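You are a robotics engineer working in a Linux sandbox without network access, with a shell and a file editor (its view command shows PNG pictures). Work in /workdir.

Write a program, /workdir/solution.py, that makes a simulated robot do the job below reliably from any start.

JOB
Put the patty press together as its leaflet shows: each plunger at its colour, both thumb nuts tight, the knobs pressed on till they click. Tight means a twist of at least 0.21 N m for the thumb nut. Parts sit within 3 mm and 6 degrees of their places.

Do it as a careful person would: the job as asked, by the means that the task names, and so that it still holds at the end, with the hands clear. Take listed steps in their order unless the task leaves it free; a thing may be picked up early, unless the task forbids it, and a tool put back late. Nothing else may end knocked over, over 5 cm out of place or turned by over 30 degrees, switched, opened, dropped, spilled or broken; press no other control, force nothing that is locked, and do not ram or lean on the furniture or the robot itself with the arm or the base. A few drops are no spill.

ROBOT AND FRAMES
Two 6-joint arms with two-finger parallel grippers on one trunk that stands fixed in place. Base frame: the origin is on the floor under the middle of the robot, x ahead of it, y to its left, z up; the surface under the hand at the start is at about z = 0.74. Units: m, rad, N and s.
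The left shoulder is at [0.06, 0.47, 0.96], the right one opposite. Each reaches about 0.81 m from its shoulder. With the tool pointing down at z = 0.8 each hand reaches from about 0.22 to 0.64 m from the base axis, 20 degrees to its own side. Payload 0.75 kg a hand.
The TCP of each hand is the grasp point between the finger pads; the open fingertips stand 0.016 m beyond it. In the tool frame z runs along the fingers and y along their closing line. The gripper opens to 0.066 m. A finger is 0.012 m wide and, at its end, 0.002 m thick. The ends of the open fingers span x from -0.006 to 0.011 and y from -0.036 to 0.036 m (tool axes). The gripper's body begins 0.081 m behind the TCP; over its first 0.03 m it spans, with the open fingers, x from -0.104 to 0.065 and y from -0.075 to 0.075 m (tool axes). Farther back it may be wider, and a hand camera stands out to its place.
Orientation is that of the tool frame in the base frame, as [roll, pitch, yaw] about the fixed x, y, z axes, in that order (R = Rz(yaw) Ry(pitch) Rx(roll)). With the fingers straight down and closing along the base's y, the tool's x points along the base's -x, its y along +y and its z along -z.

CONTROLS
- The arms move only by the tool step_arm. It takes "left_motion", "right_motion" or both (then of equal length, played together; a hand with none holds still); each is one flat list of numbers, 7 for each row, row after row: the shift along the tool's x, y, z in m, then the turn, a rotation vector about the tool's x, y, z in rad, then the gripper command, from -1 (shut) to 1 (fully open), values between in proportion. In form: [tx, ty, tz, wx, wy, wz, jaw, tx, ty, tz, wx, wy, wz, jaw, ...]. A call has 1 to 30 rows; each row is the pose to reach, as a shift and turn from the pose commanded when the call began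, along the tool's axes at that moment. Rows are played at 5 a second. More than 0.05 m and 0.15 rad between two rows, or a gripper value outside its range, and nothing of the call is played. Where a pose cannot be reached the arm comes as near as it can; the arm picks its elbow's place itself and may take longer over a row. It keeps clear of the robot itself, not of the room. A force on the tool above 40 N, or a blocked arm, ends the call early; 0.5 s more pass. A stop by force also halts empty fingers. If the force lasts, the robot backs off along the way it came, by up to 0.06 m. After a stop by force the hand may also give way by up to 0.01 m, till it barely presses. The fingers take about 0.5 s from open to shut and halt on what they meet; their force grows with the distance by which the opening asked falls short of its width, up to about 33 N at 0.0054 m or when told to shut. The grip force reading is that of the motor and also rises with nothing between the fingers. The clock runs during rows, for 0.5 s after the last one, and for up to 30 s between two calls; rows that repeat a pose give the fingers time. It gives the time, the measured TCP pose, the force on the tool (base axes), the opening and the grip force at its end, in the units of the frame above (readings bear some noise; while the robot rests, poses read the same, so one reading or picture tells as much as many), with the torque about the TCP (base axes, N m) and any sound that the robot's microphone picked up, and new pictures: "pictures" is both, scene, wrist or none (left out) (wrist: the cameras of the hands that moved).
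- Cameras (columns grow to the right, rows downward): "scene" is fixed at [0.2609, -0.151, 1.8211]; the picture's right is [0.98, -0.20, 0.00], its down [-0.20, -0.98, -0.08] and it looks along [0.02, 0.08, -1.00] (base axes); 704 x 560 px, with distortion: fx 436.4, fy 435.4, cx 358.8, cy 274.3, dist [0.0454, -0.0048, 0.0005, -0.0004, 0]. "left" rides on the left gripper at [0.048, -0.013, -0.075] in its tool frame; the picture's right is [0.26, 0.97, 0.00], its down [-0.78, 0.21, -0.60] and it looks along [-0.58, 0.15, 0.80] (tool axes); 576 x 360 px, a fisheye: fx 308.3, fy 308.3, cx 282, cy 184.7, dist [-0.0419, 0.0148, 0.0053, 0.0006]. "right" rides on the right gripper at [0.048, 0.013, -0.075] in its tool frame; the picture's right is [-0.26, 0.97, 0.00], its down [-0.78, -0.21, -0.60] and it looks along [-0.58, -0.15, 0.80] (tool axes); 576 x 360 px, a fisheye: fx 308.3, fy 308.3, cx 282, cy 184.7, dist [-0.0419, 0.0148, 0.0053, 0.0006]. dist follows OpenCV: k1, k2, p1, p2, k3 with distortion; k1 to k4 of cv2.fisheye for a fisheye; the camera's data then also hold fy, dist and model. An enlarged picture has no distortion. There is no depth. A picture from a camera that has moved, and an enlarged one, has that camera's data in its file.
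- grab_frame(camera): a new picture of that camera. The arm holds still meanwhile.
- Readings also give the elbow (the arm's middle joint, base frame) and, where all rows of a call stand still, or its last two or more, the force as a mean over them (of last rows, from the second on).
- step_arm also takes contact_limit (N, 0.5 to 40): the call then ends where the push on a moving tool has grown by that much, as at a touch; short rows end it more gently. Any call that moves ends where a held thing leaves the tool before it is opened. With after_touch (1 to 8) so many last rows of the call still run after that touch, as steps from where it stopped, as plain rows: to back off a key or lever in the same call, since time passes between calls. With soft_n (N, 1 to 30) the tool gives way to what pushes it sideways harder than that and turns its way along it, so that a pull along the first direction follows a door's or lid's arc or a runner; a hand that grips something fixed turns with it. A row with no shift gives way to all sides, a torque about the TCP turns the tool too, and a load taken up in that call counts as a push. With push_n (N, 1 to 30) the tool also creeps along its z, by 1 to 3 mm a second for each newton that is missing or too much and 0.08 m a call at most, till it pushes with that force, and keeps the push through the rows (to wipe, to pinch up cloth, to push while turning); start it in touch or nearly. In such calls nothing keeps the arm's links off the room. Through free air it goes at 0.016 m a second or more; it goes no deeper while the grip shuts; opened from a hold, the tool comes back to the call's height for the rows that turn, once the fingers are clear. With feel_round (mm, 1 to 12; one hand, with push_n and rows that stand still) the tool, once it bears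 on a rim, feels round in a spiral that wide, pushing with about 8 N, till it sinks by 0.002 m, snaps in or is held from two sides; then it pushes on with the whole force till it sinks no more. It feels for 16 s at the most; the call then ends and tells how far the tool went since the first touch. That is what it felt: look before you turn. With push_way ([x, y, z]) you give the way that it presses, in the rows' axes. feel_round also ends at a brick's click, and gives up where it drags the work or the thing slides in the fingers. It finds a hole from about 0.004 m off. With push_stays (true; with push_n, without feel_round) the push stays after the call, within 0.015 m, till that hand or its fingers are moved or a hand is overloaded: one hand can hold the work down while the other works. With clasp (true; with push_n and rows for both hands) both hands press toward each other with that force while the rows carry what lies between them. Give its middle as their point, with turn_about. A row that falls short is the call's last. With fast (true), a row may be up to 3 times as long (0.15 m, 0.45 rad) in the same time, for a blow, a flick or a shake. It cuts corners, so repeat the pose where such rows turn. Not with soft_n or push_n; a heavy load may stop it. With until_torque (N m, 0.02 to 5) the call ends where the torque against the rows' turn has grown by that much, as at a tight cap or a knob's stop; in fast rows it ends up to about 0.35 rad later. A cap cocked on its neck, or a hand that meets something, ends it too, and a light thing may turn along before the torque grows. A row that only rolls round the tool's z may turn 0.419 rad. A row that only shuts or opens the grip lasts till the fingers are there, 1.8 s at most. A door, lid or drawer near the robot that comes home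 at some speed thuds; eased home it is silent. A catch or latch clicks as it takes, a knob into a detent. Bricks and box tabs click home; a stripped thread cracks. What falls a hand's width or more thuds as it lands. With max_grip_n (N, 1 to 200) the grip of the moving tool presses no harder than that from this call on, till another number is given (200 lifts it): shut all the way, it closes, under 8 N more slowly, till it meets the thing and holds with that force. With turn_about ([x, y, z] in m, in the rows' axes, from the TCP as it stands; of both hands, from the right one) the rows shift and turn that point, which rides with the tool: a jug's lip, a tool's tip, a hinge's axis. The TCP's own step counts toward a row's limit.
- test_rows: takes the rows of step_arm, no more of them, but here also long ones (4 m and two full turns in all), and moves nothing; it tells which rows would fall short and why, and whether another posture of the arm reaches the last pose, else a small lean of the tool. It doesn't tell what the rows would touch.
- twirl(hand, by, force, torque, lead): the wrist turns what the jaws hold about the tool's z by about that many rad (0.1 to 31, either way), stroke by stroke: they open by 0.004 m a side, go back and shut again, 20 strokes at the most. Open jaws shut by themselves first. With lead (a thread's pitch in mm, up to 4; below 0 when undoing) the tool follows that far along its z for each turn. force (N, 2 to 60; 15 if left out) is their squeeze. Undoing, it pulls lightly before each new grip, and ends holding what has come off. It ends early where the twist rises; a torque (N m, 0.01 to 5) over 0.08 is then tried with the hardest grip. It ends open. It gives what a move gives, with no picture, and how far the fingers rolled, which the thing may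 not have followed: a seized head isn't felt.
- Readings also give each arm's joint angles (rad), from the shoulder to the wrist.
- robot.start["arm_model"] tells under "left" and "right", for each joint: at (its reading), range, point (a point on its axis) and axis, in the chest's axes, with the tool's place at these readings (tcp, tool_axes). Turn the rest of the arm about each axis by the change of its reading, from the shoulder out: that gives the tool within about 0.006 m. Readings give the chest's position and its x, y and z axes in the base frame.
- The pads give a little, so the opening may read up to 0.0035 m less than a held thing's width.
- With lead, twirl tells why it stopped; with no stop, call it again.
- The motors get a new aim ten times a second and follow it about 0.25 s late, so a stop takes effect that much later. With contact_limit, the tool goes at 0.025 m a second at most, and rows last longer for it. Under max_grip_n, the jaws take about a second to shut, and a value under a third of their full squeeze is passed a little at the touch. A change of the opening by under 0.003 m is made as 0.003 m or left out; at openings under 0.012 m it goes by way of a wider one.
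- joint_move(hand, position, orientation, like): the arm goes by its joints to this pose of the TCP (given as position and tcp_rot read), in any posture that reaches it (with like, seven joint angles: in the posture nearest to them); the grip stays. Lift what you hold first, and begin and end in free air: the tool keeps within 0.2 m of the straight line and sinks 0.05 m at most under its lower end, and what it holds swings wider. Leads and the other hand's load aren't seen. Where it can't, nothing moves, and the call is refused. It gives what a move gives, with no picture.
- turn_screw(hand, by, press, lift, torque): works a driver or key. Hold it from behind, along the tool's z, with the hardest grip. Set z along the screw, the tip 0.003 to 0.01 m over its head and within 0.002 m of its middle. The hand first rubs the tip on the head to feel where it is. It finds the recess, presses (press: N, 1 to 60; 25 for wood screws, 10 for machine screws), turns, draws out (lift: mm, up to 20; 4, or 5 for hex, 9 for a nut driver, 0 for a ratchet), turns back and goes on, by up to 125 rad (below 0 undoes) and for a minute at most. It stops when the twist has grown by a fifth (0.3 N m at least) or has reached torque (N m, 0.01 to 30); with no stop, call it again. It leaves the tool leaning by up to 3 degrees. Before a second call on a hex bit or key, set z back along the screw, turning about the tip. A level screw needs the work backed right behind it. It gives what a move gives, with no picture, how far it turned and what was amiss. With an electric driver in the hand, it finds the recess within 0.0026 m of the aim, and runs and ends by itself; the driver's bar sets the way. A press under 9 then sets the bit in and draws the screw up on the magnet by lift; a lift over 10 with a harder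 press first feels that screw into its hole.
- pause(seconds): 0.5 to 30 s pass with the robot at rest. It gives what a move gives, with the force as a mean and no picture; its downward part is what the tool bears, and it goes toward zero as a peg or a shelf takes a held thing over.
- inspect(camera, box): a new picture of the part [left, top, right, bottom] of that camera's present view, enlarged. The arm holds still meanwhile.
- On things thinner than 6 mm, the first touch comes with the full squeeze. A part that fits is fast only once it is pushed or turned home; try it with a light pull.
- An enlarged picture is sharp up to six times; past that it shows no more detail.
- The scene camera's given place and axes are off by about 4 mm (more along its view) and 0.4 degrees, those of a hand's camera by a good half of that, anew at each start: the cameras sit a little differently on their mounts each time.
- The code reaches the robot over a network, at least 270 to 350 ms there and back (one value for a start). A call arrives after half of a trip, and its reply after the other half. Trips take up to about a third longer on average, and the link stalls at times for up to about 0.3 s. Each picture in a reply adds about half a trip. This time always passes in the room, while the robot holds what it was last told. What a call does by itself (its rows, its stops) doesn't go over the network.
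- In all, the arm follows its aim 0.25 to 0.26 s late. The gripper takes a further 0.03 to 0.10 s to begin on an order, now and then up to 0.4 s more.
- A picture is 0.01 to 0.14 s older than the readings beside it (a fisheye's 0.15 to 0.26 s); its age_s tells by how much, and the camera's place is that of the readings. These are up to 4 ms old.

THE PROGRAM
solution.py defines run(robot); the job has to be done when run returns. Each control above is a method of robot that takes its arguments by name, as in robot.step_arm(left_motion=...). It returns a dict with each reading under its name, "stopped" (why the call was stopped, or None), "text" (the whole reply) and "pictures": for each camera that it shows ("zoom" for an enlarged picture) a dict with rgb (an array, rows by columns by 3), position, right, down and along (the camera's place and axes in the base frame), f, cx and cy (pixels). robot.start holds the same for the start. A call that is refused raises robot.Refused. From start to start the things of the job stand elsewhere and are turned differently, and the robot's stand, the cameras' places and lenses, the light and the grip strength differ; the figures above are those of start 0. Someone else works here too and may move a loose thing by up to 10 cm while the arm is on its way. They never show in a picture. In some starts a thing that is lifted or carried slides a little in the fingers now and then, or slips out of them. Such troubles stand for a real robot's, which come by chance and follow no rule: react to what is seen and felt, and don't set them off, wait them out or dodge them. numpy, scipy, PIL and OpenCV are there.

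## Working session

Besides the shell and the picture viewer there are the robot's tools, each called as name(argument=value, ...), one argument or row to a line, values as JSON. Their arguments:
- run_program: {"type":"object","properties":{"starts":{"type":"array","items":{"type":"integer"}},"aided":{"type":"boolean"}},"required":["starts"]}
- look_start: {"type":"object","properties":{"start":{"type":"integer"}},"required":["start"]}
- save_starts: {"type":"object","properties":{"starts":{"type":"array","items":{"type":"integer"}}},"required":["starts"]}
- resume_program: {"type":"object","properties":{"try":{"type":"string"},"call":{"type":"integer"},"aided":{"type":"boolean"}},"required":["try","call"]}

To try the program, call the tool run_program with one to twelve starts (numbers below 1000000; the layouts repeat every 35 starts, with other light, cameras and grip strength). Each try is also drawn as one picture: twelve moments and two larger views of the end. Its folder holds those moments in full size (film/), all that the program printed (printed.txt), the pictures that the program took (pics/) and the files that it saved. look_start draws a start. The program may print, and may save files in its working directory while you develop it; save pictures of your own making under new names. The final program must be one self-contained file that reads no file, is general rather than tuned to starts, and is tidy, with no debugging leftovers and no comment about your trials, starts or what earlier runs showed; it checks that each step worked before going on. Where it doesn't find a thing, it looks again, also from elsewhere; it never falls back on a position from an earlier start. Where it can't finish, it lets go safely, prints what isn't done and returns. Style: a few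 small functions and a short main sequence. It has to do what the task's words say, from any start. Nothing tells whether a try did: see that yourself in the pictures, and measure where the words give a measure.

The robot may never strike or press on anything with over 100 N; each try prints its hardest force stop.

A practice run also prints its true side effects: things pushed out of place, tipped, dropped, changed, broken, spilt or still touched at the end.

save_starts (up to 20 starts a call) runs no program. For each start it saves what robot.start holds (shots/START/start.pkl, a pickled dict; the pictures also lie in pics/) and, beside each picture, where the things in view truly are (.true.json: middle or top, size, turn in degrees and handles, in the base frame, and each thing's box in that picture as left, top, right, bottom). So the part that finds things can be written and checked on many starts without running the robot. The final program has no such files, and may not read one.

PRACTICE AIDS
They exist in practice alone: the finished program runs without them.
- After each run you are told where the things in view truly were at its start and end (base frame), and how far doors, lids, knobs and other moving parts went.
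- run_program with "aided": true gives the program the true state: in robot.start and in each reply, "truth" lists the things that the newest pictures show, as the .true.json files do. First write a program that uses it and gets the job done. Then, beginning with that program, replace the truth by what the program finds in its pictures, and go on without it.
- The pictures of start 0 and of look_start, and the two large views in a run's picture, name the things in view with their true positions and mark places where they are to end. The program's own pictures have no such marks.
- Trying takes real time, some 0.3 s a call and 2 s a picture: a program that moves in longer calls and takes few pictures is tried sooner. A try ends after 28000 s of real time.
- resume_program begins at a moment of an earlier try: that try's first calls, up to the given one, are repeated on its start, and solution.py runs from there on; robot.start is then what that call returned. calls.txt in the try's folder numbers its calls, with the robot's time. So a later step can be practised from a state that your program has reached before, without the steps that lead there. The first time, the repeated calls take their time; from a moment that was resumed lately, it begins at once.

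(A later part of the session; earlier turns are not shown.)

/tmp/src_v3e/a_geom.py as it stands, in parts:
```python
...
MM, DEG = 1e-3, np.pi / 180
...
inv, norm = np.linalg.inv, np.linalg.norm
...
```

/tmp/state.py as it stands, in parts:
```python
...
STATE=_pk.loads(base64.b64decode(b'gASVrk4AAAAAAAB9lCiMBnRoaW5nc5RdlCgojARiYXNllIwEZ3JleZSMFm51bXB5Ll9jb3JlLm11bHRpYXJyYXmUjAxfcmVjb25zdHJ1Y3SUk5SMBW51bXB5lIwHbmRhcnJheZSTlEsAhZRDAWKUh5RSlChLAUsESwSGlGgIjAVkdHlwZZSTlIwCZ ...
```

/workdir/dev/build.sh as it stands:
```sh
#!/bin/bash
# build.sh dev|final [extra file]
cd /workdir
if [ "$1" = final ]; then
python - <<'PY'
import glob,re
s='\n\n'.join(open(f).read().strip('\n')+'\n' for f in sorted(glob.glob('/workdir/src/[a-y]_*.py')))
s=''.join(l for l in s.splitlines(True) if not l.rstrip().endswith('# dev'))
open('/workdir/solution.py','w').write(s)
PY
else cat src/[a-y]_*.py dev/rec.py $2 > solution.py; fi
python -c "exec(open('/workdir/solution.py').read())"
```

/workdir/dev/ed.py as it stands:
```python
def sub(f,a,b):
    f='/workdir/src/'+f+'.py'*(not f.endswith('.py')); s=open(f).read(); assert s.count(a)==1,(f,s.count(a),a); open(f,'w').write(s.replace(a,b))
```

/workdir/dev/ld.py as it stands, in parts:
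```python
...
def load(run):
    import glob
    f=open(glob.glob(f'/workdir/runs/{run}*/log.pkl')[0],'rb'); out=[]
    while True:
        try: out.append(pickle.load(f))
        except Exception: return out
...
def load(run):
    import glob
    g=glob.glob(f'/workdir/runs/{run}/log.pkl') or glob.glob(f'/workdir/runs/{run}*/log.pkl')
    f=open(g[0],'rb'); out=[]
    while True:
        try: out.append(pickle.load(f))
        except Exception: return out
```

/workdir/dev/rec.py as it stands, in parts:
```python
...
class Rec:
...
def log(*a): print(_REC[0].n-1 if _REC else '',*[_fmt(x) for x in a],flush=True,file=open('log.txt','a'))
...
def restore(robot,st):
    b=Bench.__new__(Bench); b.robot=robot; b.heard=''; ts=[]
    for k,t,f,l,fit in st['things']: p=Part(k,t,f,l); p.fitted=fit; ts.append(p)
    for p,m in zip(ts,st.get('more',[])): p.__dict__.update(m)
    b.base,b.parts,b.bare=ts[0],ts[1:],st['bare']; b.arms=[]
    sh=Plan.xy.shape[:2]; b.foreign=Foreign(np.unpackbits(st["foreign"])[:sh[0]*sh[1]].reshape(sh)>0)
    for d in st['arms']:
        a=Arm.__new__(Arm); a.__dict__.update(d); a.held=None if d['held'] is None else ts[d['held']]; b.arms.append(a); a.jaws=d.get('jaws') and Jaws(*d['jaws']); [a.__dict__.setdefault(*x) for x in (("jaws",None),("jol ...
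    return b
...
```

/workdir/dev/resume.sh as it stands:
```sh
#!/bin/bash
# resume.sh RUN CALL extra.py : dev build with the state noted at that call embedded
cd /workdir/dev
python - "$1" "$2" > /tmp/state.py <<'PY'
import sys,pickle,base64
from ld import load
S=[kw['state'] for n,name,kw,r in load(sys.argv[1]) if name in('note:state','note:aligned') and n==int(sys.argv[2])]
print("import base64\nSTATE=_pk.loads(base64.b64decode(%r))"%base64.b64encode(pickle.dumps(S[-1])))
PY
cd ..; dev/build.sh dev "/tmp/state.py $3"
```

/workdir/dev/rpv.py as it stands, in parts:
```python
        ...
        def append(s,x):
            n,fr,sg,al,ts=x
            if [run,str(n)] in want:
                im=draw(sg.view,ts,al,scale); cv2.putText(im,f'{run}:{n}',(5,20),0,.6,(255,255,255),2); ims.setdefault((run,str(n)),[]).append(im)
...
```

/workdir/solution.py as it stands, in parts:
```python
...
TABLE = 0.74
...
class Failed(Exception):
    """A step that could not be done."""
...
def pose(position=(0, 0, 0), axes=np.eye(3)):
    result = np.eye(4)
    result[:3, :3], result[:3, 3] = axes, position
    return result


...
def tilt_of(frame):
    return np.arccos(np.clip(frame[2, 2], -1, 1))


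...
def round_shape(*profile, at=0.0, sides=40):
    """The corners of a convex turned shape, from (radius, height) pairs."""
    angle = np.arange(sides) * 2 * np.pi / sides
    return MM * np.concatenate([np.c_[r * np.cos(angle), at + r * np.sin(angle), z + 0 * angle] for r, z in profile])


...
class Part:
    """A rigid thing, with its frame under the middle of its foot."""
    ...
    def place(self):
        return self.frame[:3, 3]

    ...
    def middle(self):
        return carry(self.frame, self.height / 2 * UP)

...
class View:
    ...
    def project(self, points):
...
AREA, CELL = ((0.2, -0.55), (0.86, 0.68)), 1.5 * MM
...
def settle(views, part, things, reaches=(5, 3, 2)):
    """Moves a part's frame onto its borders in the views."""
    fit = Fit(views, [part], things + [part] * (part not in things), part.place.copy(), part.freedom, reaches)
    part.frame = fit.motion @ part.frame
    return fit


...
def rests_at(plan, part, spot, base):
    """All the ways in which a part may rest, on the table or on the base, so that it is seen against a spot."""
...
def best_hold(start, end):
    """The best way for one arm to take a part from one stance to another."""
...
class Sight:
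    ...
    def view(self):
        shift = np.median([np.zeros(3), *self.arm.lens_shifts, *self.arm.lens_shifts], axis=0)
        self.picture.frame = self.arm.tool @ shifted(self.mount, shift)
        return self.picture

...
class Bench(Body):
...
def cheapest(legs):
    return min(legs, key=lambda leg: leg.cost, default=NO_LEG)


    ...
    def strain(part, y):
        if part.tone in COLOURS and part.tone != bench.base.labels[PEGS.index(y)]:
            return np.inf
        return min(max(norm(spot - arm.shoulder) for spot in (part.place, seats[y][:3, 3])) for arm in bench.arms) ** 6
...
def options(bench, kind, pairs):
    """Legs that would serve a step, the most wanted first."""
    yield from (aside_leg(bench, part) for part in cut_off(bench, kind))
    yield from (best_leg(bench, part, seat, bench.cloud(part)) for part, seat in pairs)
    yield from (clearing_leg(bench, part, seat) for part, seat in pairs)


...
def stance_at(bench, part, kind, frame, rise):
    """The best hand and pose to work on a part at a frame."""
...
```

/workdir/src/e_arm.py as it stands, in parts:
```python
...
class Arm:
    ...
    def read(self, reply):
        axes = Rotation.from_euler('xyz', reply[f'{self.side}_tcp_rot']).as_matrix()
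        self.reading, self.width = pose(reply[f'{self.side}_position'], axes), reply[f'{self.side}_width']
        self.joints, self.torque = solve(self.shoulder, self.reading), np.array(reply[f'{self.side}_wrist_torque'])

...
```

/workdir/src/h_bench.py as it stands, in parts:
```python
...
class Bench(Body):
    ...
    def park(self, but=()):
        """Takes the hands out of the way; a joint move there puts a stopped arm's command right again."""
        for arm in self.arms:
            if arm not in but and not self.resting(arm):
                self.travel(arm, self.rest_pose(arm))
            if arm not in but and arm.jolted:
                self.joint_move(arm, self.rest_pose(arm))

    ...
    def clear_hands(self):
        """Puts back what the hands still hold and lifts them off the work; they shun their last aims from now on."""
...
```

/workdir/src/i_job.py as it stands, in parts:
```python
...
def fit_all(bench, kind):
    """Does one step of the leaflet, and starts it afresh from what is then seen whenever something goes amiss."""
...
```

```bash
cd /workdir; python - <<'E'
import json,glob
f=sorted(glob.glob('shots/0/pics/*scene*.true.json'))
print(f)
d=json.load(open(f[0]))
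print(type(d))
for t in (d if isinstance(d,list) else d.get('things',d)): print(t)
E
cd dev; cat ld.py; python - <<'E'
from ld import load
import glob,os
for d in sorted(glob.glob('/workdir/runs/02[2467]_*')):
    r=os.path.basename(d)
    B=[]
    for n,name,kw,rep in load(r):
        if rep and rep.get('truth'):
            for t in rep['truth']:
                if 'base' in t['name'] or 'press' in t['name']: B.append((t['name'],tuple(t['centre']),t['yaw']))
    print(r,sorted(set(B))[:4])
E
```

```text
['shots/0/pics/000_scene.true.json']
<class 'dict'>
{'name': 'ejector disc', 'centre': [0.317, 0.313, 0.747], 'size': [0.047, 0.047, 0.015], 'yaw': 155.0, 'tilt': 0, 'foot_top_z': [0.74, 0.755], 'box': [335, 115, 354, 135]}
{'name': 'mould ring', 'centre': [0.311, 0.184, 0.761], 'size': [0.056, 0.056, 0.042], 'yaw': -77.0, 'tilt': 0, 'foot_top_z': [0.74, 0.782], 'box': [340, 160, 364, 187]}
{'name': 'red plunger', 'centre': [0.441, -0.222, 0.792], 'size': [0.047, 0.047, 0.104], 'yaw': -107.0, 'tilt': 0, 'foot_top_z': [0.74, 0.844], 'box': [426, 315, 446, 334]}
{'name': 'ejector disc', 'centre': [0.407, 0.289, 0.747], 'size': [0.047, 0.047, 0.015], 'yaw': 10.0, 'tilt': 0, 'foot_top_z': [0.74, 0.755], 'box': [372, 118, 391, 138]}
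{'name': 'mould ring', 'centre': [0.561, 0.201, 0.761], 'size': [0.056, 0.056, 0.042], 'yaw': 62.0, 'tilt': 0, 'foot_top_z': [0.74, 0.782], 'box': [437, 134, 463, 162]}
{'name': 'yellow plunger', 'centre': [0.316, -0.254, 0.792], 'size': [0.047, 0.047, 0.104], 'yaw': -123.0, 'tilt': 0, 'foot_top_z': [0.74, 0.844], 'box': [384, 338, 398, 358]}
{'name': 'ejector disc', 'centre': [0.681, 0.157, 0.747], 'size': [0.047, 0.047, 0.015], 'yaw': 39.0, 'tilt': 0, 'foot_top_z': [0.74, 0.755], 'box': [489, 147, 510, 167]}
{'name': 'mould ring', 'centre': [0.412, 0.183, 0.761], 'size': [0.056, 0.056, 0.042], 'yaw': 85.0, 'tilt': 0, 'foot_top_z': [0.74, 0.782], 'box': [380, 152, 404, 180]}
{'name': 'green plunger', 'centre': [0.655, -0.134, 0.792], 'size': [0.047, 0.047, 0.104], 'yaw': -105.0, 'tilt': 0, 'foot_top_z': [0.74, 0.844], 'box': [505, 263, 531, 282]}
{'name': 'bridge bar', 'centre': [0.358, -0.029, 0.746], 'size': [0.27, 0.032, 0.012], 'yaw': -94.0, 'tilt': 0, 'foot_top_z': [0.74, 0.752], 'box': [373, 200, 392, 246]}
{'name': 'spacer tube', 'centre': [0.625, 0.029, 0.767], 'size': [0.023, 0.022, 0.055], 'yaw': -174.0, 'tilt': 0, 'foot_top_z': [0.74, 0.795], 'box': [483, 202, 499, 217]}
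{'name': 'spacer tube', 'centre': [0.566, -0.005, 0.767], 'size': [0.023, 0.022, 0.055], 'yaw': 176.0, 'tilt': 0, 'foot_top_z': [0.74, 0.795], 'box': [462, 221, 478, 234]}
{'name': 'red plunger knob', 'centre': [0.303, -0.328, 0.753], 'size': [0.036, 0.036, 0.026], 'yaw': -73.0, 'tilt': 0, 'foot_top_z': [0.74, 0.766], 'box': [382, 372, 397, 388]}
{'name': 'yellow plunger knob', 'centre': [0.429, -0.333, 0.753], 'size': [0.036, 0.036, 0.026], 'yaw': -121.0, 'tilt': 0, 'foot_top_z': [0.74, 0.766], 'box': [434, 364, 450, 380]}
{'name': 'green plunger knob', 'centre': [0.507, -0.304, 0.753], 'size': [0.036, 0.036, 0.026], 'yaw': -120.0, 'tilt': 0, 'foot_top_z': [0.74, 0.766], 'box': [463, 346, 480, 362]}
{'name': 'thumb nut', 'centre': [0.291, 0.08, 0.747], 'size': [0.03, 0.03, 0.015], 'yaw': -25.0, 'tilt': 0, 'foot_top_z': [0.74, 0.755], 'box': [346, 210, 358, 223]}
import pickle,sys,numpy as np
np.set_printoptions(suppress=True,linewidth=200,precision=4)
def load(run):
    import glob
    f=open(glob.glob(f'/workdir/runs/{run}*/log.pkl')[0],'rb'); out=[]
    while True:
        try: out.append(pickle.load(f))
        except Exception: return out
DATA=['006_start1']+['007_start%d'%k for k in (2,3,4,5,7,8,11,12)]
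def load(run):
    import glob
    g=glob.glob(f'/workdir/runs/{run}/log.pkl') or glob.glob(f'/workdir/runs/{run}*/log.pkl')
    f=open(g[0],'rb'); out=[]
    while True:
        try: out.append(pickle.load(f))
        except Exception: return out
022_start1 [('patty press base', (0.469, -0.025, 0.788), -90.0), ('patty press base', (0.47, -0.025, 0.788), -90.0), ('patty press leaflet', (0.797, 0.013, 0.873), -99.0)]
022_start11 [('patty press base', (0.519, 0.025, 0.788), -90.0), ('patty press base', (0.52, 0.025, 0.788), -90.0), ('patty press leaflet', (0.832, -0.047, 0.873), -87.0)]
022_start3 [('patty press base', (0.47, 0.125, 0.788), -90.0), ('patty press leaflet', (0.812, 0.039, 0.873), -89.0)]
022_start4 [('patty press base', (0.569, -0.026, 0.788), -91.0), ('patty press base', (0.569, -0.026, 0.788), -90.0), ('patty press base', (0.569, -0.025, 0.788), -90.0), ('patty press base', (0.57, -0.025, 0.788), -90.0)]
022_start8 [('patty press base', (0.519, -0.075, 0.788), -90.0), ('patty press base', (0.52, -0.075, 0.788), -90.0), ('patty press leaflet', (0.829, -0.041, 0.873), -86.0)]
022_start9 [('patty press base', (0.469, -0.027, 0.788), -91.0), ('patty press base', (0.469, -0.026, 0.788), -91.0), ('patty press base', (0.469, -0.026, 0.788), -90.0), ('patty press base', (0.469, -0.025, 0.788), -90.0)]
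024_start0 [('patty press base', (0.469, -0.026, 0.788), -90.0), ('patty press base', (0.47, -0.026, 0.788), -90.0), ('patty press base', (0.47, -0.025, 0.788), -90.0), ('patty press leaflet', (0.811, -0.142, 0.873), -89.0)]
024_start10 [('patty press base', (0.469, -0.025, 0.788), -90.0), ('patty press base', (0.47, -0.025, 0.788), -90.0), ('patty press leaflet', (0.816, 0.018, 0.873), -93.0)]
024_start12 [('patty press base', (0.47, 0.125, 0.788), -90.0), ('patty press leaflet', (0.768, 0.027, 0.873), -88.0)]
024_start13 [('patty press base', (0.469, 0.075, 0.788), -90.0), ('patty press base', (0.47, 0.074, 0.788), -90.0), ('patty press base', (0.47, 0.075, 0.788), -90.0), ('patty press leaflet', (0.804, 0.013, 0.873), -88.0)]
024_start2 [('patty press base', (0.519, -0.075, 0.788), -90.0), ('patty press base', (0.52, -0.075, 0.788), -90.0), ('patty press base', (0.52, -0.074, 0.788), -90.0), ('patty press leaflet', (0.828, -0.109, 0.873), -96.0)]
024_start5 [('patty press base', (0.47, -0.075, 0.788), -90.0), ('patty press leaflet', (0.791, -0.157, 0.873), -86.0)]
024_start6 [('patty press base', (0.47, -0.025, 0.788), -90.0), ('patty press leaflet', (0.804, 0.021, 0.873), -88.0)]
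024_start7 [('patty press base', (0.52, 0.075, 0.788), -90.0), ('patty press leaflet', (0.848, 0.105, 0.873), -88.0)]
026_start35 [('patty press base', (0.468, -0.027, 0.788), -91.0), ('patty press base', (0.469, -0.027, 0.788), -91.0), ('patty press base', (0.469, -0.026, 0.788), -91.0), ('patty press base', (0.469, -0.026, 0.788), -90.0)]
026_start36 [('patty press base', (0.47, -0.025, 0.788), -90.0), ('patty press leaflet', (0.797, 0.013, 0.873), -99.0)]
026_start37 [('patty press base', (0.519, -0.076, 0.788), -90.0), ('patty press base', (0.519, -0.075, 0.788), -90.0), ('patty press base', (0.52, -0.075, 0.788), -90.0), ('patty press leaflet', (0.828, -0.109, 0.873), -96.0)]
026_start38 [('patty press base', (0.47, 0.125, 0.788), -90.0), ('patty press leaflet', (0.812, 0.039, 0.873), -89.0)]
026_start39 [('patty press base', (0.569, -0.026, 0.788), -90.0), ('patty press base', (0.569, -0.025, 0.788), -90.0), ('patty press base', (0.57, -0.026, 0.788), -90.0), ('patty press base', (0.57, -0.025, 0.788), -90.0)]
026_start40 [('patty press base', (0.47, -0.075, 0.788), -90.0), ('patty press leaflet', (0.791, -0.157, 0.873), -86.0)]
027_start41 []
027_start42 [('patty press base', (0.52, 0.074, 0.788), -90.0), ('patty press base', (0.52, 0.074, 0.788), -89.0), ('patty press base', (0.52, 0.075, 0.788), -90.0), ('patty press base', (0.52, 0.075, 0.788), -89.0)]
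027_start43 []
027_start44 [('patty press base', (0.469, -0.025, 0.788), -90.0), ('patty press base', (0.47, -0.025, 0.788), -90.0), ('patty press leaflet', (0.778, -0.099, 0.873), -89.0)]
027_start45 [('patty press base', (0.47, -0.025, 0.788), -90.0)]
027_start46 [('patty press base', (0.52, 0.025, 0.788), -90.0), ('patty press leaflet', (0.832, -0.047, 0.873), -87.0)]
027_start47 [('patty press base', (0.47, 0.125, 0.788), -90.0), ('patty press base', (0.471, 0.125, 0.788), -90.0), ('patty press leaflet', (0.768, 0.027, 0.873), -88.0)]
027_start48 [('patty press base', (0.47, 0.075, 0.788), -90.0), ('patty press base', (0.471, 0.075, 0.788), -90.0), ('patty press leaflet', (0.804, 0.013, 0.873), -88.0)]
```

```bash
cd /workdir/dev; cat > moved.py <<'E'
from ld import load
import glob,os,sys,numpy as np
for d in sorted(sum([glob.glob(f'/workdir/runs/{p}') for p in sys.argv[1:]],[])):
    r=os.path.basename(d); prev=None; out=[]
    plans=[(int(l.split()[0]),l.split(' plan ')[1][:40]) for l in open(d+'/log.txt') if ' plan ' in l[:12]]
    miss=[(int(l.split()[0]),l[:70].strip()) for l in open(d+'/log.txt') if ' MISSED ' in l[:14]]
    for n,name,kw,rep in load(r):
        if name=='note:map':
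            T=[(k,t,f[:3,3],fit) for k,t,f,l,fit in kw['things']]
            if prev:
                for k,t,p,fit in T:
                    if not fit:
                        dd=min([np.linalg.norm(p-q) for k2,t2,q,_ in prev if (k2,t2)==(k,t)] or [9])
                        if dd>.008:
                            last=[x for x in plans if x[0]<n][-1:]
                            if not (last and 'relay' in open(d+'/log.txt').read().split(f'{last[0][0]} plan')[1].split('\n')[0] and k in last[0][1] and not any(last[0][0]<m[0]<n for m in miss)):
                                out.append((n,k,t,round(dd*1e3),last[0][1].split('[')[0] if last else '',[m[1][-30:] for m in miss if last and last[0][0]<m[0]<n]))
            prev=T
    print(r,out)
E
python moved.py '022_*' '024_*' '026_*'
```

```text
022_start1 [(99, 'ring', 'grey', 85, 'ring 0.94 ', ['D the ring is not where it was'])]
022_start11 [(175, 'ring', 'grey', 84, 'ring 0.11 ', ['D the ring is not where it was']), (403, 'plunger', 'green', 13, 'green plunger 0.95 ', ['e green plunger does not go on'])]
022_start3 []
022_start4 [(165, 'ring', 'grey', 57, 'ring 3.66 ', ['D the ring is not where it was'])]
022_start8 []
022_start9 [(153, 'ring', 'grey', 58, 'ring 1.50 ', ['D the ring is not where it was'])]
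024_start0 []
024_start10 []
024_start12 [(799, 'knob', 'yellow', 54, 'yellow knob 2.00 ', ['ellow knob is not where it was'])]
024_start13 []
024_start2 []
024_start5 []
024_start6 [(33, 'disc', 'teal', 57, 'disc 1.73 ', ['D the disc is not where it was'])]
024_start7 []
026_start35 []
026_start36 [(741, 'knob', 'yellow', 86, 'yellow knob 0.42 ', ['ellow knob is not where it was'])]
026_start37 [(206, 'ring', 'grey', 97, 'ring 5.11 ', ['D the ring is not where it was'])]
026_start38 []
026_start39 [(464, 'bar', 'blue', 60, 'bar 3.62 ', ['ED the bar is not where it was'])]
026_start40 [(568, 'nut', 'brass', 85, 'nut 3.14 ', ['ED the nut is not where it was'])]
```

```bash
cd /workdir/dev; grep -l STATE *.py; cat $(grep -l STATE e*.py | tail -1); for r in 027_start43 027_start45 027_start46; do grep -n "MISSED\|TRUETILT" ../runs/$r/log.txt | tail -4; done; cat t_state.py
```

```text
e7.py
e8.py
e9.py
def push_steps(b,arm,tool,forces,tag,seat):
    for f in forces:
        j=arm.joints_for(tool)
        try: r=b.play([arm],[[j]*2],[-f*UP]*2)
        except Missed as e: log('STOP',e); break
        log(tag,f,gap(tool,arm.tool)[:3]*1e3,r[arm.side+'_wrist_force'],arm.width*1e3,truth_of('knob',seat))
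    b.play([arm],[[arm.joints_for(tool)]*2])
def run(robot):
    robot=Rec(robot); b=restore(robot,STATE)
    for k in range(3):
        if k:
            note('state',b)
            leg=plan_leg(b,*next_task(b,'knob')); part=leg.part; arm=leg.team[0].arm; arms=[arm]; goal=leg.goal
            b.grasp(part,leg.team)
            if k==1:
                for off in (3.5,2.5,1.5):
                    at=b.insert(arms,shifted(goal,np.array([0,off*MM,0])),10*MM,15*MM); log('off',off,gap(goal,at)*1e3,truth_of('knob',goal))
            at=b.insert(arms,goal,10*MM,15*MM); log('at',gap(goal,at)*1e3,truth_of('knob',goal)); note('state',b)
        else:
            arm=[a for a in b.arms if a.held][0]; arms=[arm]; part=arm.held; goal=pose(seat_of(b,'knob',66)[:3,3],(arm.tool@arm.grip)[:3,:3])
        part.frame=goal; tool=arm.tool
        r=b.let_go(arms,part); b.look(arm,r).refit(part,b.things,[1.5*MM]*2+[1*MM]+[1*DEG]*2+[0]); log('released',gap(goal,part.frame)*1e3,truth_of('knob',goal))
        b.set_jaws(arms,0.0)
        top=carry(part.frame,part.height*UP); tip=np.array([2.3,0,16.9])*MM
        on=pose(top-tool[:3,:3]@tip,tool[:3,:3])
        b.align(arms,[shifted(on,7*MM*UP)]); b.play(arms,line_paths(arms,[on],3*MM))
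        push_steps(b,arm,on,(4,8,12,16,20,24,28,32,36),'top',goal)
        r=b.move(arms,[backed(on,25*MM)],look=True); arm.opening=.05
        part.frame=goal; part.fitted=True
    b.park(); note('state',b)
387:367 TRUETILT [('spacer tube', [0.598, -0.096, 0.751], 90)]
419:392 MISSED no way was found to bring a spacer to its place
423:405 TRUETILT [('spacer tube', [0.598, -0.096, 0.751], 90)]
424:405 MISSED no way was found to bring a spacer to its place
465:470 TRUETILT [('spacer tube', [0.619, -0.121, 0.751], 90)]
497:494 MISSED no way was found to bring a spacer to its place
501:507 TRUETILT [('spacer tube', [0.619, -0.121, 0.751], 90), ('white plug', [0.451, -0.594, 0.747], 90)]
502:507 MISSED no way was found to bring a spacer to its place
377:361 TRUETILT [('spacer tube', [0.601, -0.074, 0.751], 90)]
409:387 MISSED no way was found to bring a spacer to its place
413:400 TRUETILT [('spacer tube', [0.601, -0.074, 0.751], 90)]
414:400 MISSED no way was found to bring a spacer to its place
exec(open('t_plan.py').read().split("if __name__")[0])
from rec import _state
exec(open('rec.py').read().split("def restore")[1].split("def truth_of")[0].join(["def restore",""]))
def state_of(run,k=-1):
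    S=[kw['state'] for n,name,kw,r in load(run) if name=='note:state']
    b=restore(None,S[k])
    for p in b.parts:
        if p.kind=='spacer': p.tone='dark'
    return b
if __name__=='__main__':
    run,kind=sys.argv[1:3]; b=state_of(run); t=time.time(); out=[]
    print([(str(p),p.middle.round(3),p.frame[:3,2].round(2)) for p in b.loose if tilt_of(p.frame)>.3], b.base.place)
    try:
        while len(out)<9 and (leg:=next_leg(b,kind)): out.append(do(b,leg)+f'>{tilt_of(leg.part.frame)/DEG:.0f}')
    except (Failed,Missed) as e: out.append('FAILED')
    print(run,f'{time.time()-t:.0f}s',' '.join(out))
```

```bash
cd /workdir/dev; export OMP_NUM_THREADS=1; for r in 027_start43 027_start45 027_start46; do timeout 280 python t_state.py $r spacer; done
```

```text
[('spacer', array([ 0.586, -0.091,  0.751]), array([0.38, 0.92, 0.  ]))] [ 0.5079 -0.0704  0.74  ]
027_start43 4s FAILED
[('spacer', array([ 0.611, -0.124,  0.751]), array([-0.67,  0.74,  0.  ]))] [ 0.4628 -0.0273  0.74  ]
027_start45 118s sp*:24,20h28(1)>90 sp*:46,44h27(5)>0 sp:0,0h41(1)>0
[('spacer', array([ 0.602, -0.066,  0.751]), array([0.97, 0.23, 0.  ]))] [0.5203 0.0338 0.74  ]
027_start46 10s FAILED
```

```bash
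cd /workdir/dev; python - <<'E'
from ed import sub
sub('i_job', """    nut.fast = not tight or (turned < 45 * DEG and (nut.frame - seat)[2, 3] < 3 * MM)
    if not tight:
        print('A nut was run down, but did not feel tight.')
""", """    nut.fast = not tight or (turned < 45 * DEG and (nut.frame - seat)[2, 3] < 3 * MM)
    bench.undone += ['a nut does not feel tight'] * (not tight)
""")
sub('i_job', """        print('The patty press is put together.')
    except Failed as trouble:
        print(f'Stopped, as {trouble}. Not done: {", ".join(steps)}.')
        with suppress(Missed):
            bench.clear_hands()
    with suppress(Missed):
        bench.park()
""", """    except Failed as trouble:
        bench.undone += [str(trouble), *(f'no {kind} is on' for kind in steps[1:])]
        with suppress(Missed):
            bench.clear_hands()
    with suppress(Missed):
        bench.park()
    print(f'Not done: {"; ".join(bench.undone)}.' if bench.undone else 'The patty press is put together.')
""")
sub('h_bench', "self.base, self.parts, self.bare = None, [], []", "self.base, self.parts, self.bare, self.undone = None, [], [], []")
E
sed -i "s/b.robot=robot; b.heard=''/b.robot=robot; b.heard=''; b.undone=[]/" rec.py
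cat > e15.py <<'E'

def run(robot):
    robot=Rec(robot); b=restore(robot,STATE)
    for p in b.parts:
        if p.kind=='spacer': p.tone='dark'
    fit_all(b,'spacer'); b.park()
E
./resume.sh 027_start45 507 dev/e15.py; grep -n "^50[5-9]" ../runs/027_start45/calls.txt ../runs/calls.txt | head; ls ../runs/027_start45
```

```text
../runs/027_start45/calls.txt:505:505 1280.5 s inspect
../runs/027_start45/calls.txt:506:506 1281.0 s inspect
../runs/027_start45/calls.txt:507:507 1281.5 s inspect
calls.txt
film
film.png
log.pkl
log.txt
pics
printed.txt
solution.pygrep: ../runs/calls.txt: No such file or directory
```

resume_program(
  try="027_start45",
  call=507,
  aided=true,
)

```text
start 45: the program ran to its end; ended at 1536 s after 99 calls; force stops 0; side effects: none; picture: runs/033_start45/film.png
truly, at the start (base frame, m): ejector disc middle [0.568, 0.115, 0.747], turned -49.0 degrees; mould ring middle [0.307, 0.216, 0.761], turned -160.0 degrees; red plunger middle [0.458, -0.254, 0.792], turned 154.0 degrees; ejector disc middle [0.554, 0.218, 0.747], turned -27.0 degrees; mould ring middle [0.429, 0.195, 0.761], turned 11.0 degrees; yellow plunger middle [0.327, -0.286, 0.792], turned -5.0 degrees; ejector disc middle [0.58, 0.315, 0.747], turned -138.0 degrees; mould ring middle [0.648, -0.139, 0.761], turned 23.0 degrees; green plunger middle [0.555, -0.23, 0.792], turned -51.0 degrees; bridge bar middle [0.385, 0.011, 0.746], turned -92.0 degrees; spacer tube middle [0.564, -0.118, 0.767], turned -156.0 degrees; spacer tube middle [0.579, -0.036, 0.767], turned 81.0 degrees; red plunger knob middle [0.309, -0.349, 0.753], turned 1.0 degrees; yellow plunger knob middle [0.428, -0.326, 0.753], turned 20.0 degrees; green plunger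 knob middle [0.615, -0.321, 0.753], turned 51.0 degrees; thumb nut middle [0.315, -0.012, 0.747], turned -143.0 degrees
truly, at the end (base frame, m): ejector disc middle [0.47, -0.025, 0.761], turned -53.0 degrees; mould ring middle [0.469, 0.041, 0.775], turned -163.0 degrees; red plunger middle [0.469, 0.041, 0.821], turned 167.0 degrees; ejector disc middle [0.469, 0.041, 0.761], turned -49.0 degrees; mould ring middle [0.47, -0.025, 0.775], turned -2.0 degrees; yellow plunger middle [0.469, -0.025, 0.821], turned -7.0 degrees; ejector disc middle [0.47, -0.09, 0.761], turned 133.0 degrees; mould ring middle [0.471, -0.09, 0.775], turned -23.0 degrees; green plunger middle [0.47, -0.09, 0.821], turned -35.0 degrees; bridge bar middle [0.385, 0.011, 0.746], turned -92.0 degrees; spacer tube middle [0.47, -0.143, 0.781], turned 23.0 degrees; spacer tube middle [0.469, 0.093, 0.781], turned 125.0 degrees; red plunger knob middle [0.309, -0.349, 0.753], turned 1.0 degrees; yellow plunger knob middle [0.428, -0.326, 0.753], turned 20.0 degrees; green plunger knob middle [0.615, -0.321, 0.753], turned 51.0 degrees; thumb nut middle [0.315, -0.012, 0.747], turned -143.0 degrees
```

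```bash
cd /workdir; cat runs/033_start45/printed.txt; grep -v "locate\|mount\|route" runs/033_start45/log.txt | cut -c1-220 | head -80
```

```text
9 survey kept 16
9 survey 17 [0.46 -0.03 0.74] [[spacer 90.02 [629.18 -144.25 751.25]]]
9 plan spacer 16.28 [[right 23.70 20.00 [0.82 -0.26] [1.91 0.37]]] relay
11 refit spacer 1.00 [0.21 0.18 0.00 0.00 -0.00 0.51] 77
12 refit spacer 1.00 [0.05 0.05 0.00 -0.00 -0.00 0.13] 91
14 align 1 [[-0.41 0.39 -0.46 -1.11 0.81 0.70]] [-0.16]
15 descent [[0.97 1.39 -0.31]]
16 align 0 [[-0.52 0.09 -2.21 -2.44 2.28 0.72]] [-0.84]
17 closed [54.60]
20 grip spacer 0.82 [114] [-0.33 -0.51 0.51 0.44 0.25 -0.08]
21 align 0 [[0.54 0.72 1.29 3.15 -5.48 4.57]] [-0.60]
22 lower 2.00 [[-0.64 -0.80 1.34]]
23 lower -1.00 [[0.15 0.90 1.07]]
24 lower -4.00 [[1.37 2.88 0.62]]
26 refit spacer 1.00 [0.96 0.51 0.00 -0.00 -0.00 0.73] 86
26 placed spacer [0.00 0.00 0.00] 1.00 true [0.316, -0.077, 0.751] tilt 90 yaw 48.0
37 survey kept 16
37 survey 17 [0.46 -0.03 0.74] [[spacer 90.00 [330.96 -97.45 751.30]]]
37 plan spacer 4.94 [[right 46.00 44.00 [1.52 -2.27] [1.80 -0.84]]] relay
39 refit spacer 1.00 [-0.23 -0.33 0.00 0.00 0.00 -1.07] 59
40 refit spacer 0.97 [-0.05 -0.04 0.00 -0.00 0.00 -0.11] 66
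43 align 2 [[0.09 0.07 0.35 -1.60 -2.34 2.23]] [1.21]
44 descent [[0.36 0.74 -0.93]]
45 align 0 [[0.16 0.53 -0.63 -0.32 -1.23 1.67]] [0.87]
46 closed [21.90]
49 grip spacer 0.89 [74] [-0.52 -1.29 0.76 0.01 -0.10 -0.02]
54 align 4 [[1.34 0.18 0.76 -0.83 -4.05 0.55]] [1.74]
55 lower 2.00 [[-0.87 0.39 4.09]]
56 lower -1.00 [[-0.85 0.07 0.62]]
57 lower -4.00 [[-0.06 0.14 0.59]]
59 refit spacer 0.98 [0.04 -0.09 0.01 0.25 -0.07 -0.00] 63
59 placed spacer [0.00 0.00 0.00] 0.98 true [0.441, -0.242, 0.767] tilt 0 yaw 15.0
70 survey kept 16
70 survey 17 [0.46 -0.03 0.74] []
70 plan spacer 0.81 [[right 0.00 0.00 [1.70 -1.38] [1.25 -1.38]]] 
72 refit spacer 1.00 [-0.01 0.02 0.00 0.00 0.00 0.00] 72
73 refit spacer 1.00 [-0.01 0.03 0.00 0.00 0.00 0.00] 86
75 align 1 [[0.31 0.71 0.51 1.09 -0.16 0.07]] [0.31]
76 descent [[0.58 0.24 -0.11]]
77 align 0 [[-0.13 0.14 -0.01 -0.61 4.56 0.17]] [0.31]
78 closed [21.80]
80 grip spacer 0.94 [100] [-0.19 -0.13 0.38 0.55 -0.21 0.00]
81 grip spacer 0.91 [100] [0.00 0.13 0.05 0.12 0.08 -0.00]
86 align 4 [[0.11 -0.08 0.67 -1.78 1.53 0.14]] [0.91]
87 lower 80.00 [[-0.40 -0.53 81.33]]
88 lower 76.00 [[0.26 0.69 77.43]]
89 lower 64.00 [[0.48 -0.31 65.63]]
90 lower 52.00 [[-0.85 -0.49 53.51]]
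91 lower 40.00 [[-0.57 -1.46 41.52]]
92 lower 28.00 [[-1.04 -0.62 29.13]]
93 lower 16.00 [[-0.24 -1.16 17.72]]
94 lower 4.00 [[0.01 -0.77 5.83]]
95 lower -1.50 [[0.03 -0.61 1.13]]
97 refit spacer 0.97 [-0.00 -0.19 0.03 0.03 -0.00 0.00] 58
97 placed spacer [0.00 0.00 1.13] 0.97 true [0.47, -0.143, 0.781] tilt 0 yaw 23.0
```

View /workdir/runs/033_start45/film.png

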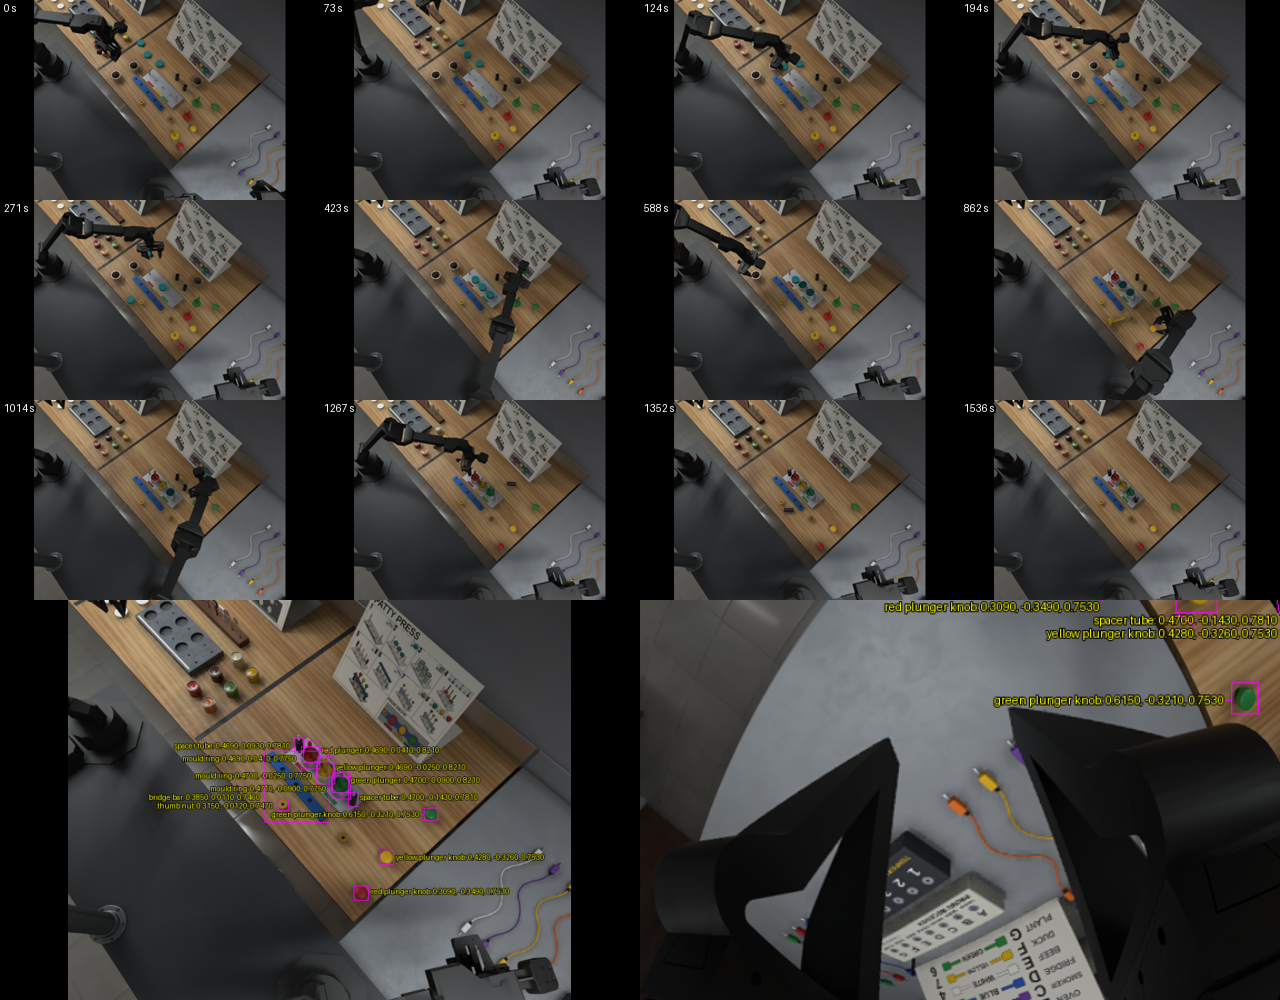

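```bash
cd /workdir/dev; cat nuts.py; python nuts.py '024_*' '026_*' 2>&1 | cut -c1-200 | head -70
```

```text
import sys,re,glob
for pat in sys.argv[1:]:
  for d in sorted(glob.glob(f'/workdir/runs/{pat}')):
    out=[]
    for l in open(d+'/log.txt'):
        m=re.search(r'yaw (-?[\d.]+)',l)
        if 'placed nut' in l: y0=float(m.group(1)); out.append('\n   '+l.split()[5]+' '); tot=0
        elif ' stroke ' in l:
            w=l.split(); tot+=float(w[2])
            if w[3]=='True': out.append(f'[{tot:.0f} M{w[6][:-1]} prev{(y0-float(m.group(1)))%360:.0f}]')
        elif ' tighten ' in l: out.append('('+' '.join(l.split()[2:5])+')')
    print(d[-12:],' '.join(out))
s/024_start0 
   10.25]  (left 12.01 110.00) [2165 M-0.23 prev11] (left 12.01 110.00) [2173 M-0.43 prev12] 
   8.37]  (right 15.98 120.00) [2175 M-0.36 prev9] (right 15.96 120.00) [2187 M-0.37 prev9]
/024_start10 
   7.35]  (left 8.04 110.00) [2176 M-0.41 prev9] (left 8.12 110.00) [2178 M-0.19 prev13] 
   7.20]  (right 15.99 120.00) [2169 M-0.39 prev13] (right 16.01 120.00) [2177 M-0.37 prev13]
/024_start12 
   6.11]  (right 36.11 90.00) [2175 M-0.38 prev7] (right 36.23 90.00) [2194 M-0.30 prev11] 
   8.20]  (left 16.00 120.00) [2177 M-0.31 prev13] (left 15.92 120.00) [2260 M-0.28 prev15] (left 15.90 120.00) [2281 M-0.20 prev16]
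/024_start13 
   8.42]  (right 20.08 90.00) [2172 M-0.32 prev9] (right 20.19 90.00) [2183 M-0.33 prev10] 
   7.03]  (left 19.93 130.00) [2185 M-0.41 prev8] (left 19.88 130.00) [2205 M-0.23 prev12]
s/024_start2 
   6.92]  (left 36.02 100.00) [2310 M-0.31 prev16] (left 36.08 100.00) [2320 M-0.33 prev15] 
   8.43]  (right 12.06 110.00) [2193 M-0.19 prev23] (right 12.07 110.00) [2197 M-0.41 prev24]
s/024_start5 
   6.86]  (left 28.06 100.00) [2162 M-0.25 prev10] (left 28.10 100.00) [2189 M-0.30 prev15] 
   7.03]  (right 15.95 120.00) [2304 M-0.38 prev126] (right 15.97 120.00) [2306 M-0.17 prev129]
s/024_start6 
   6.70]  (left 7.99 110.00) [2182 M-0.27 prev8] (left 8.04 110.00) [2186 M-0.26 prev11] 
   6.37]  (right 15.94 120.00) [2172 M-0.16 prev11] (right 15.93 120.00) [2182 M-0.20 prev11]
s/024_start7 
   8.54]  (right 39.98 100.00) [2189 M-0.41 prev25] (right 40.07 100.00) [2190 M-0.32 prev27] 
   5.67]  (left 12.02 110.00) [2177 M-0.43 prev13] (left 12.12 110.00) [2178 M-0.26 prev14]
/026_start35 
   7.72]  (left 12.06 110.00) [2190 M-0.41 prev12] (left 12.11 110.00) [2202 M-0.08 prev13] 
   7.76]  (right 15.94 120.00) [2184 M-0.41 prev9] (right 15.94 120.00) [2186 M-0.25 prev9]
/026_start36 
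   9.44]  (left 16.00 100.00) [2212 M-0.36 prev30] (left 15.79 100.00) [2231 M-0.35 prev34] 
   7.46]  (right 19.95 120.00) [2168 M-0.47 prev10] (right 15.83 120.00) [2176 M-0.47 prev11]
/026_start37 
   6.83]  (left 36.08 100.00) [2163 M-0.42 prev10] (left 36.24 100.00) [2169 M-0.45 prev11] 
   7.85]  (right 16.00 110.00) [2250 M-0.48 prev72] (right 15.93 110.00) [2362 M-0.29 prev74] (right 15.92 110.00) [2363 M-0.27 prev74]
/026_start38 
   7.93]  (right 36.05 90.00) [2175 M-0.41 prev18] (right 36.09 90.00) [2195 M-0.23 prev22] 
   6.58]  (left 16.05 120.00) [2180 M-0.36 prev11] (left 16.13 120.00) [2204 M-0.25 prev12]
/026_start39 
   5.70]  (left 39.93 90.00) [2168 M-0.36 prev10] (left 40.11 90.00) [2177 M-0.35 prev11] 
   6.03]  (right 28.14 90.00) [2182 M-0.37 prev24] (right 32.26 90.00) [2273 M-0.19 prev30] (right 28.43 90.00) [2274 M-0.17 prev30]
/026_start40 
   7.30]  (left 27.91 100.00) [2153 M-0.36 prev12] (left 27.81 100.00) [2180 M-0.09 prev12] 
   7.26]  (right 20.06 130.00) [2185 M-0.12 prev14] (right 20.05 130.00) [2199 M-0.44 prev14]
```

```bash
cd /workdir/dev; python - <<'E'
from ed import sub
sub('i_job', """            if sum('missing' in l or 'no way' in l for l in open('log.txt').readlines()[-90:]) > 1: raise Failed('dev: missing twice')  # dev
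""", "")
sub('i_job', "def options(bench, kind, pairs):", "def useful_legs(bench, kind, pairs):")
sub('i_job', "for leg in options(bench, kind, pairs):", "for leg in useful_legs(bench, kind, pairs):")
sub('i_job', '''def stance_at(bench, part, kind, frame, rise):
    """The best hand and pose to work on a part at a frame."""
    cloud = bench.cloud(part)
    stances = [kind(arm, part, frame, cloud, rise) for arm in bench.arms]''', '''def stance_at(bench, part, family, frame, rise):
    """The best hand and pose, of a family of stances, to work on a part at a frame."""
    cloud = bench.cloud(part)
    stances = [family(arm, part, frame, cloud, rise) for arm in bench.arms]''')
E
cd ..; dev/build.sh final; wc solution.py; awk 'length>132{print FILENAME": "FNR": "length": "$0}' solution.py; python -m pyflakes solution.py 2>&1 | head; python - <<'E'
import ast,re,collections
s=open('/workdir/solution.py').read(); t=ast.parse(s)
names=collections.Counter(re.findall(r'[A-Za-z_]\w*',s))
defs=set()
for n in ast.walk(t):
    if isinstance(n,(ast.FunctionDef,ast.ClassDef)): defs.add(n.name)
    if isinstance(n,ast.Name) and isinstance(n.ctx,ast.Store): defs.add(n.id)
    if isinstance(n,ast.Attribute) and isinstance(n.ctx,ast.Store): defs.add(n.attr)
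print('once:',[d for d in defs if names[d]==1])
for f in ast.walk(t):
    if isinstance(f,ast.FunctionDef):
        st={n.id for n in ast.walk(f) if isinstance(n,ast.Name) and isinstance(n.ctx,ast.Store)}|{a.arg for a in f.args.args}
        ld={n.id for n in ast.walk(f) if isinstance(n,ast.Name) and isinstance(n.ctx,ast.Load)}
        u=st-ld-{'_','self'}
        if u: print(f.name,u)
        if f.end_lineno-f.lineno>24: print('long',f.name,f.end_lineno-f.lineno)
E
```

```text
 1688 10626 84297 solution.py
solution.py: 153: 135: UNDERSIDES = {'disc': round_shape((6.3, 0), sides=20), 'nut': round_shape((8.7, 0), sides=20), 'knob': round_shape((4.2, 0), sides=20)}
solution.py: 448: 139:     moved = np.einsum('gij,nj->gni', Rotation.from_rotvec(guesses[:, 3:]).as_matrix(), edges.points - pivot) + pivot + guesses[:, None, :3]
solution.py: 625: 134:             guesses += rests_at(plan, Part(kind, tone, pose()), np.r_[plan.xy[0, 0] + CELL * np.array(middle[::-1]), TABLE], known[0])
solution.py: 932: 134:     """How near some moving pieces come to the cloud's points beside them, or the hand to the table, which the fingertips may skim."""
solution.py: 1238: 137:         self.parts = [part for part in self.parts if part.fitted or part.upright and settle(plan.views, part, self.things).quality > 0.5]
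solution.py: 1456: 142:         if best_hold(starts[first], starts[first]).cost / 2 + best_hold(ends[second], ends[second]).cost / 2 + toll < cheapest(legs).cost - 1:
solution.py: 1530: 140:     return [(part, seats[y]) for part, y in sorted(pairs, key=lambda pair: -strain(*pair) - tilt_of(pair[0].frame) - 50 * pair[0].place[2])]
python3.13: No module named pyflakes
once: ['__str__', 'run']
long likeness 29
locate {'tool'}
```

```bash
cd /workdir/dev; python - <<'E'
from ed import sub
sub('b_shapes', "UNDERSIDES = {'disc': round_shape((6.3, 0), sides=20), 'nut': round_shape((8.7, 0), sides=20), 'knob': round_shape((4.2, 0), sides=20)}",
 "UNDERSIDES = {kind: round_shape((radius, 0), sides=20) for kind, radius in (('disc', 6.3), ('nut', 8.7), ('knob', 4.2))}")
sub('c_vision', """    moved = np.einsum('gij,nj->gni', Rotation.from_rotvec(guesses[:, 3:]).as_matrix(), edges.points - pivot) + pivot + guesses[:, None, :3]
    pixels, score = view.project(moved), -norm(guesses, axis=1)
""", """    turned = np.einsum('gij,nj->gni', Rotation.from_rotvec(guesses[:, 3:]).as_matrix(), edges.points - pivot)
    pixels, score = view.project(turned + pivot + guesses[:, None, :3]), -norm(guesses, axis=1)
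""")
sub('d_survey', """        if 10 * MM < radius * CELL < 65 * MM:
            guesses += rests_at(plan, Part(kind, tone, pose()), np.r_[plan.xy[0, 0] + CELL * np.array(middle[::-1]), TABLE], known[0])
""", """        spot = np.r_[plan.xy[0, 0] + CELL * np.array(middle[::-1]), TABLE]
        if 10 * MM < radius * CELL < 65 * MM:
            guesses += rests_at(plan, Part(kind, tone, pose()), spot, known[0])
""")
sub('f_plan', '"""How near some moving pieces come to the cloud\'s points beside them, or the hand to the table, which the fingertips may skim."""',
 '"""How near moving pieces come to the cloud\'s points beside them, or to the table, which fingertips may skim."""')
sub('h_bench', "        self.parts = [part for part in self.parts if part.fitted or part.upright and settle(plan.views, part, self.things).quality > 0.5]",
 "        self.parts = [part for part in self.parts\n                      if part.fitted or part.upright and settle(plan.views, part, self.things).quality > 0.5]")
sub('i_job', "        if best_hold(starts[first], starts[first]).cost / 2 + best_hold(ends[second], ends[second]).cost / 2 + toll < cheapest(legs).cost - 1:",
 "        least = (best_hold(starts[first], starts[first]).cost + best_hold(ends[second], ends[second]).cost) / 2 + toll\n        if least < cheapest(legs).cost - 1:")
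sub('i_job', "    return [(part, seats[y]) for part, y in sorted(pairs, key=lambda pair: -strain(*pair) - tilt_of(pair[0].frame) - 50 * pair[0].place[2])]",
 "    pairs.sort(key=lambda pair: -strain(*pair) - tilt_of(pair[0].frame) - 50 * pair[0].place[2])\n    return [(part, seats[y]) for part, y in pairs]")
sub('g_sight', "        before, tool = arm.error, arm.tool\n", "        before = arm.error\n        tool = arm.tool  # dev\n")
E
cd ..; dev/build.sh final; awk 'length>124' solution.py | wc -l; dev/build.sh dev; cp -r src /tmp/src_v3f
```

```text
22
```

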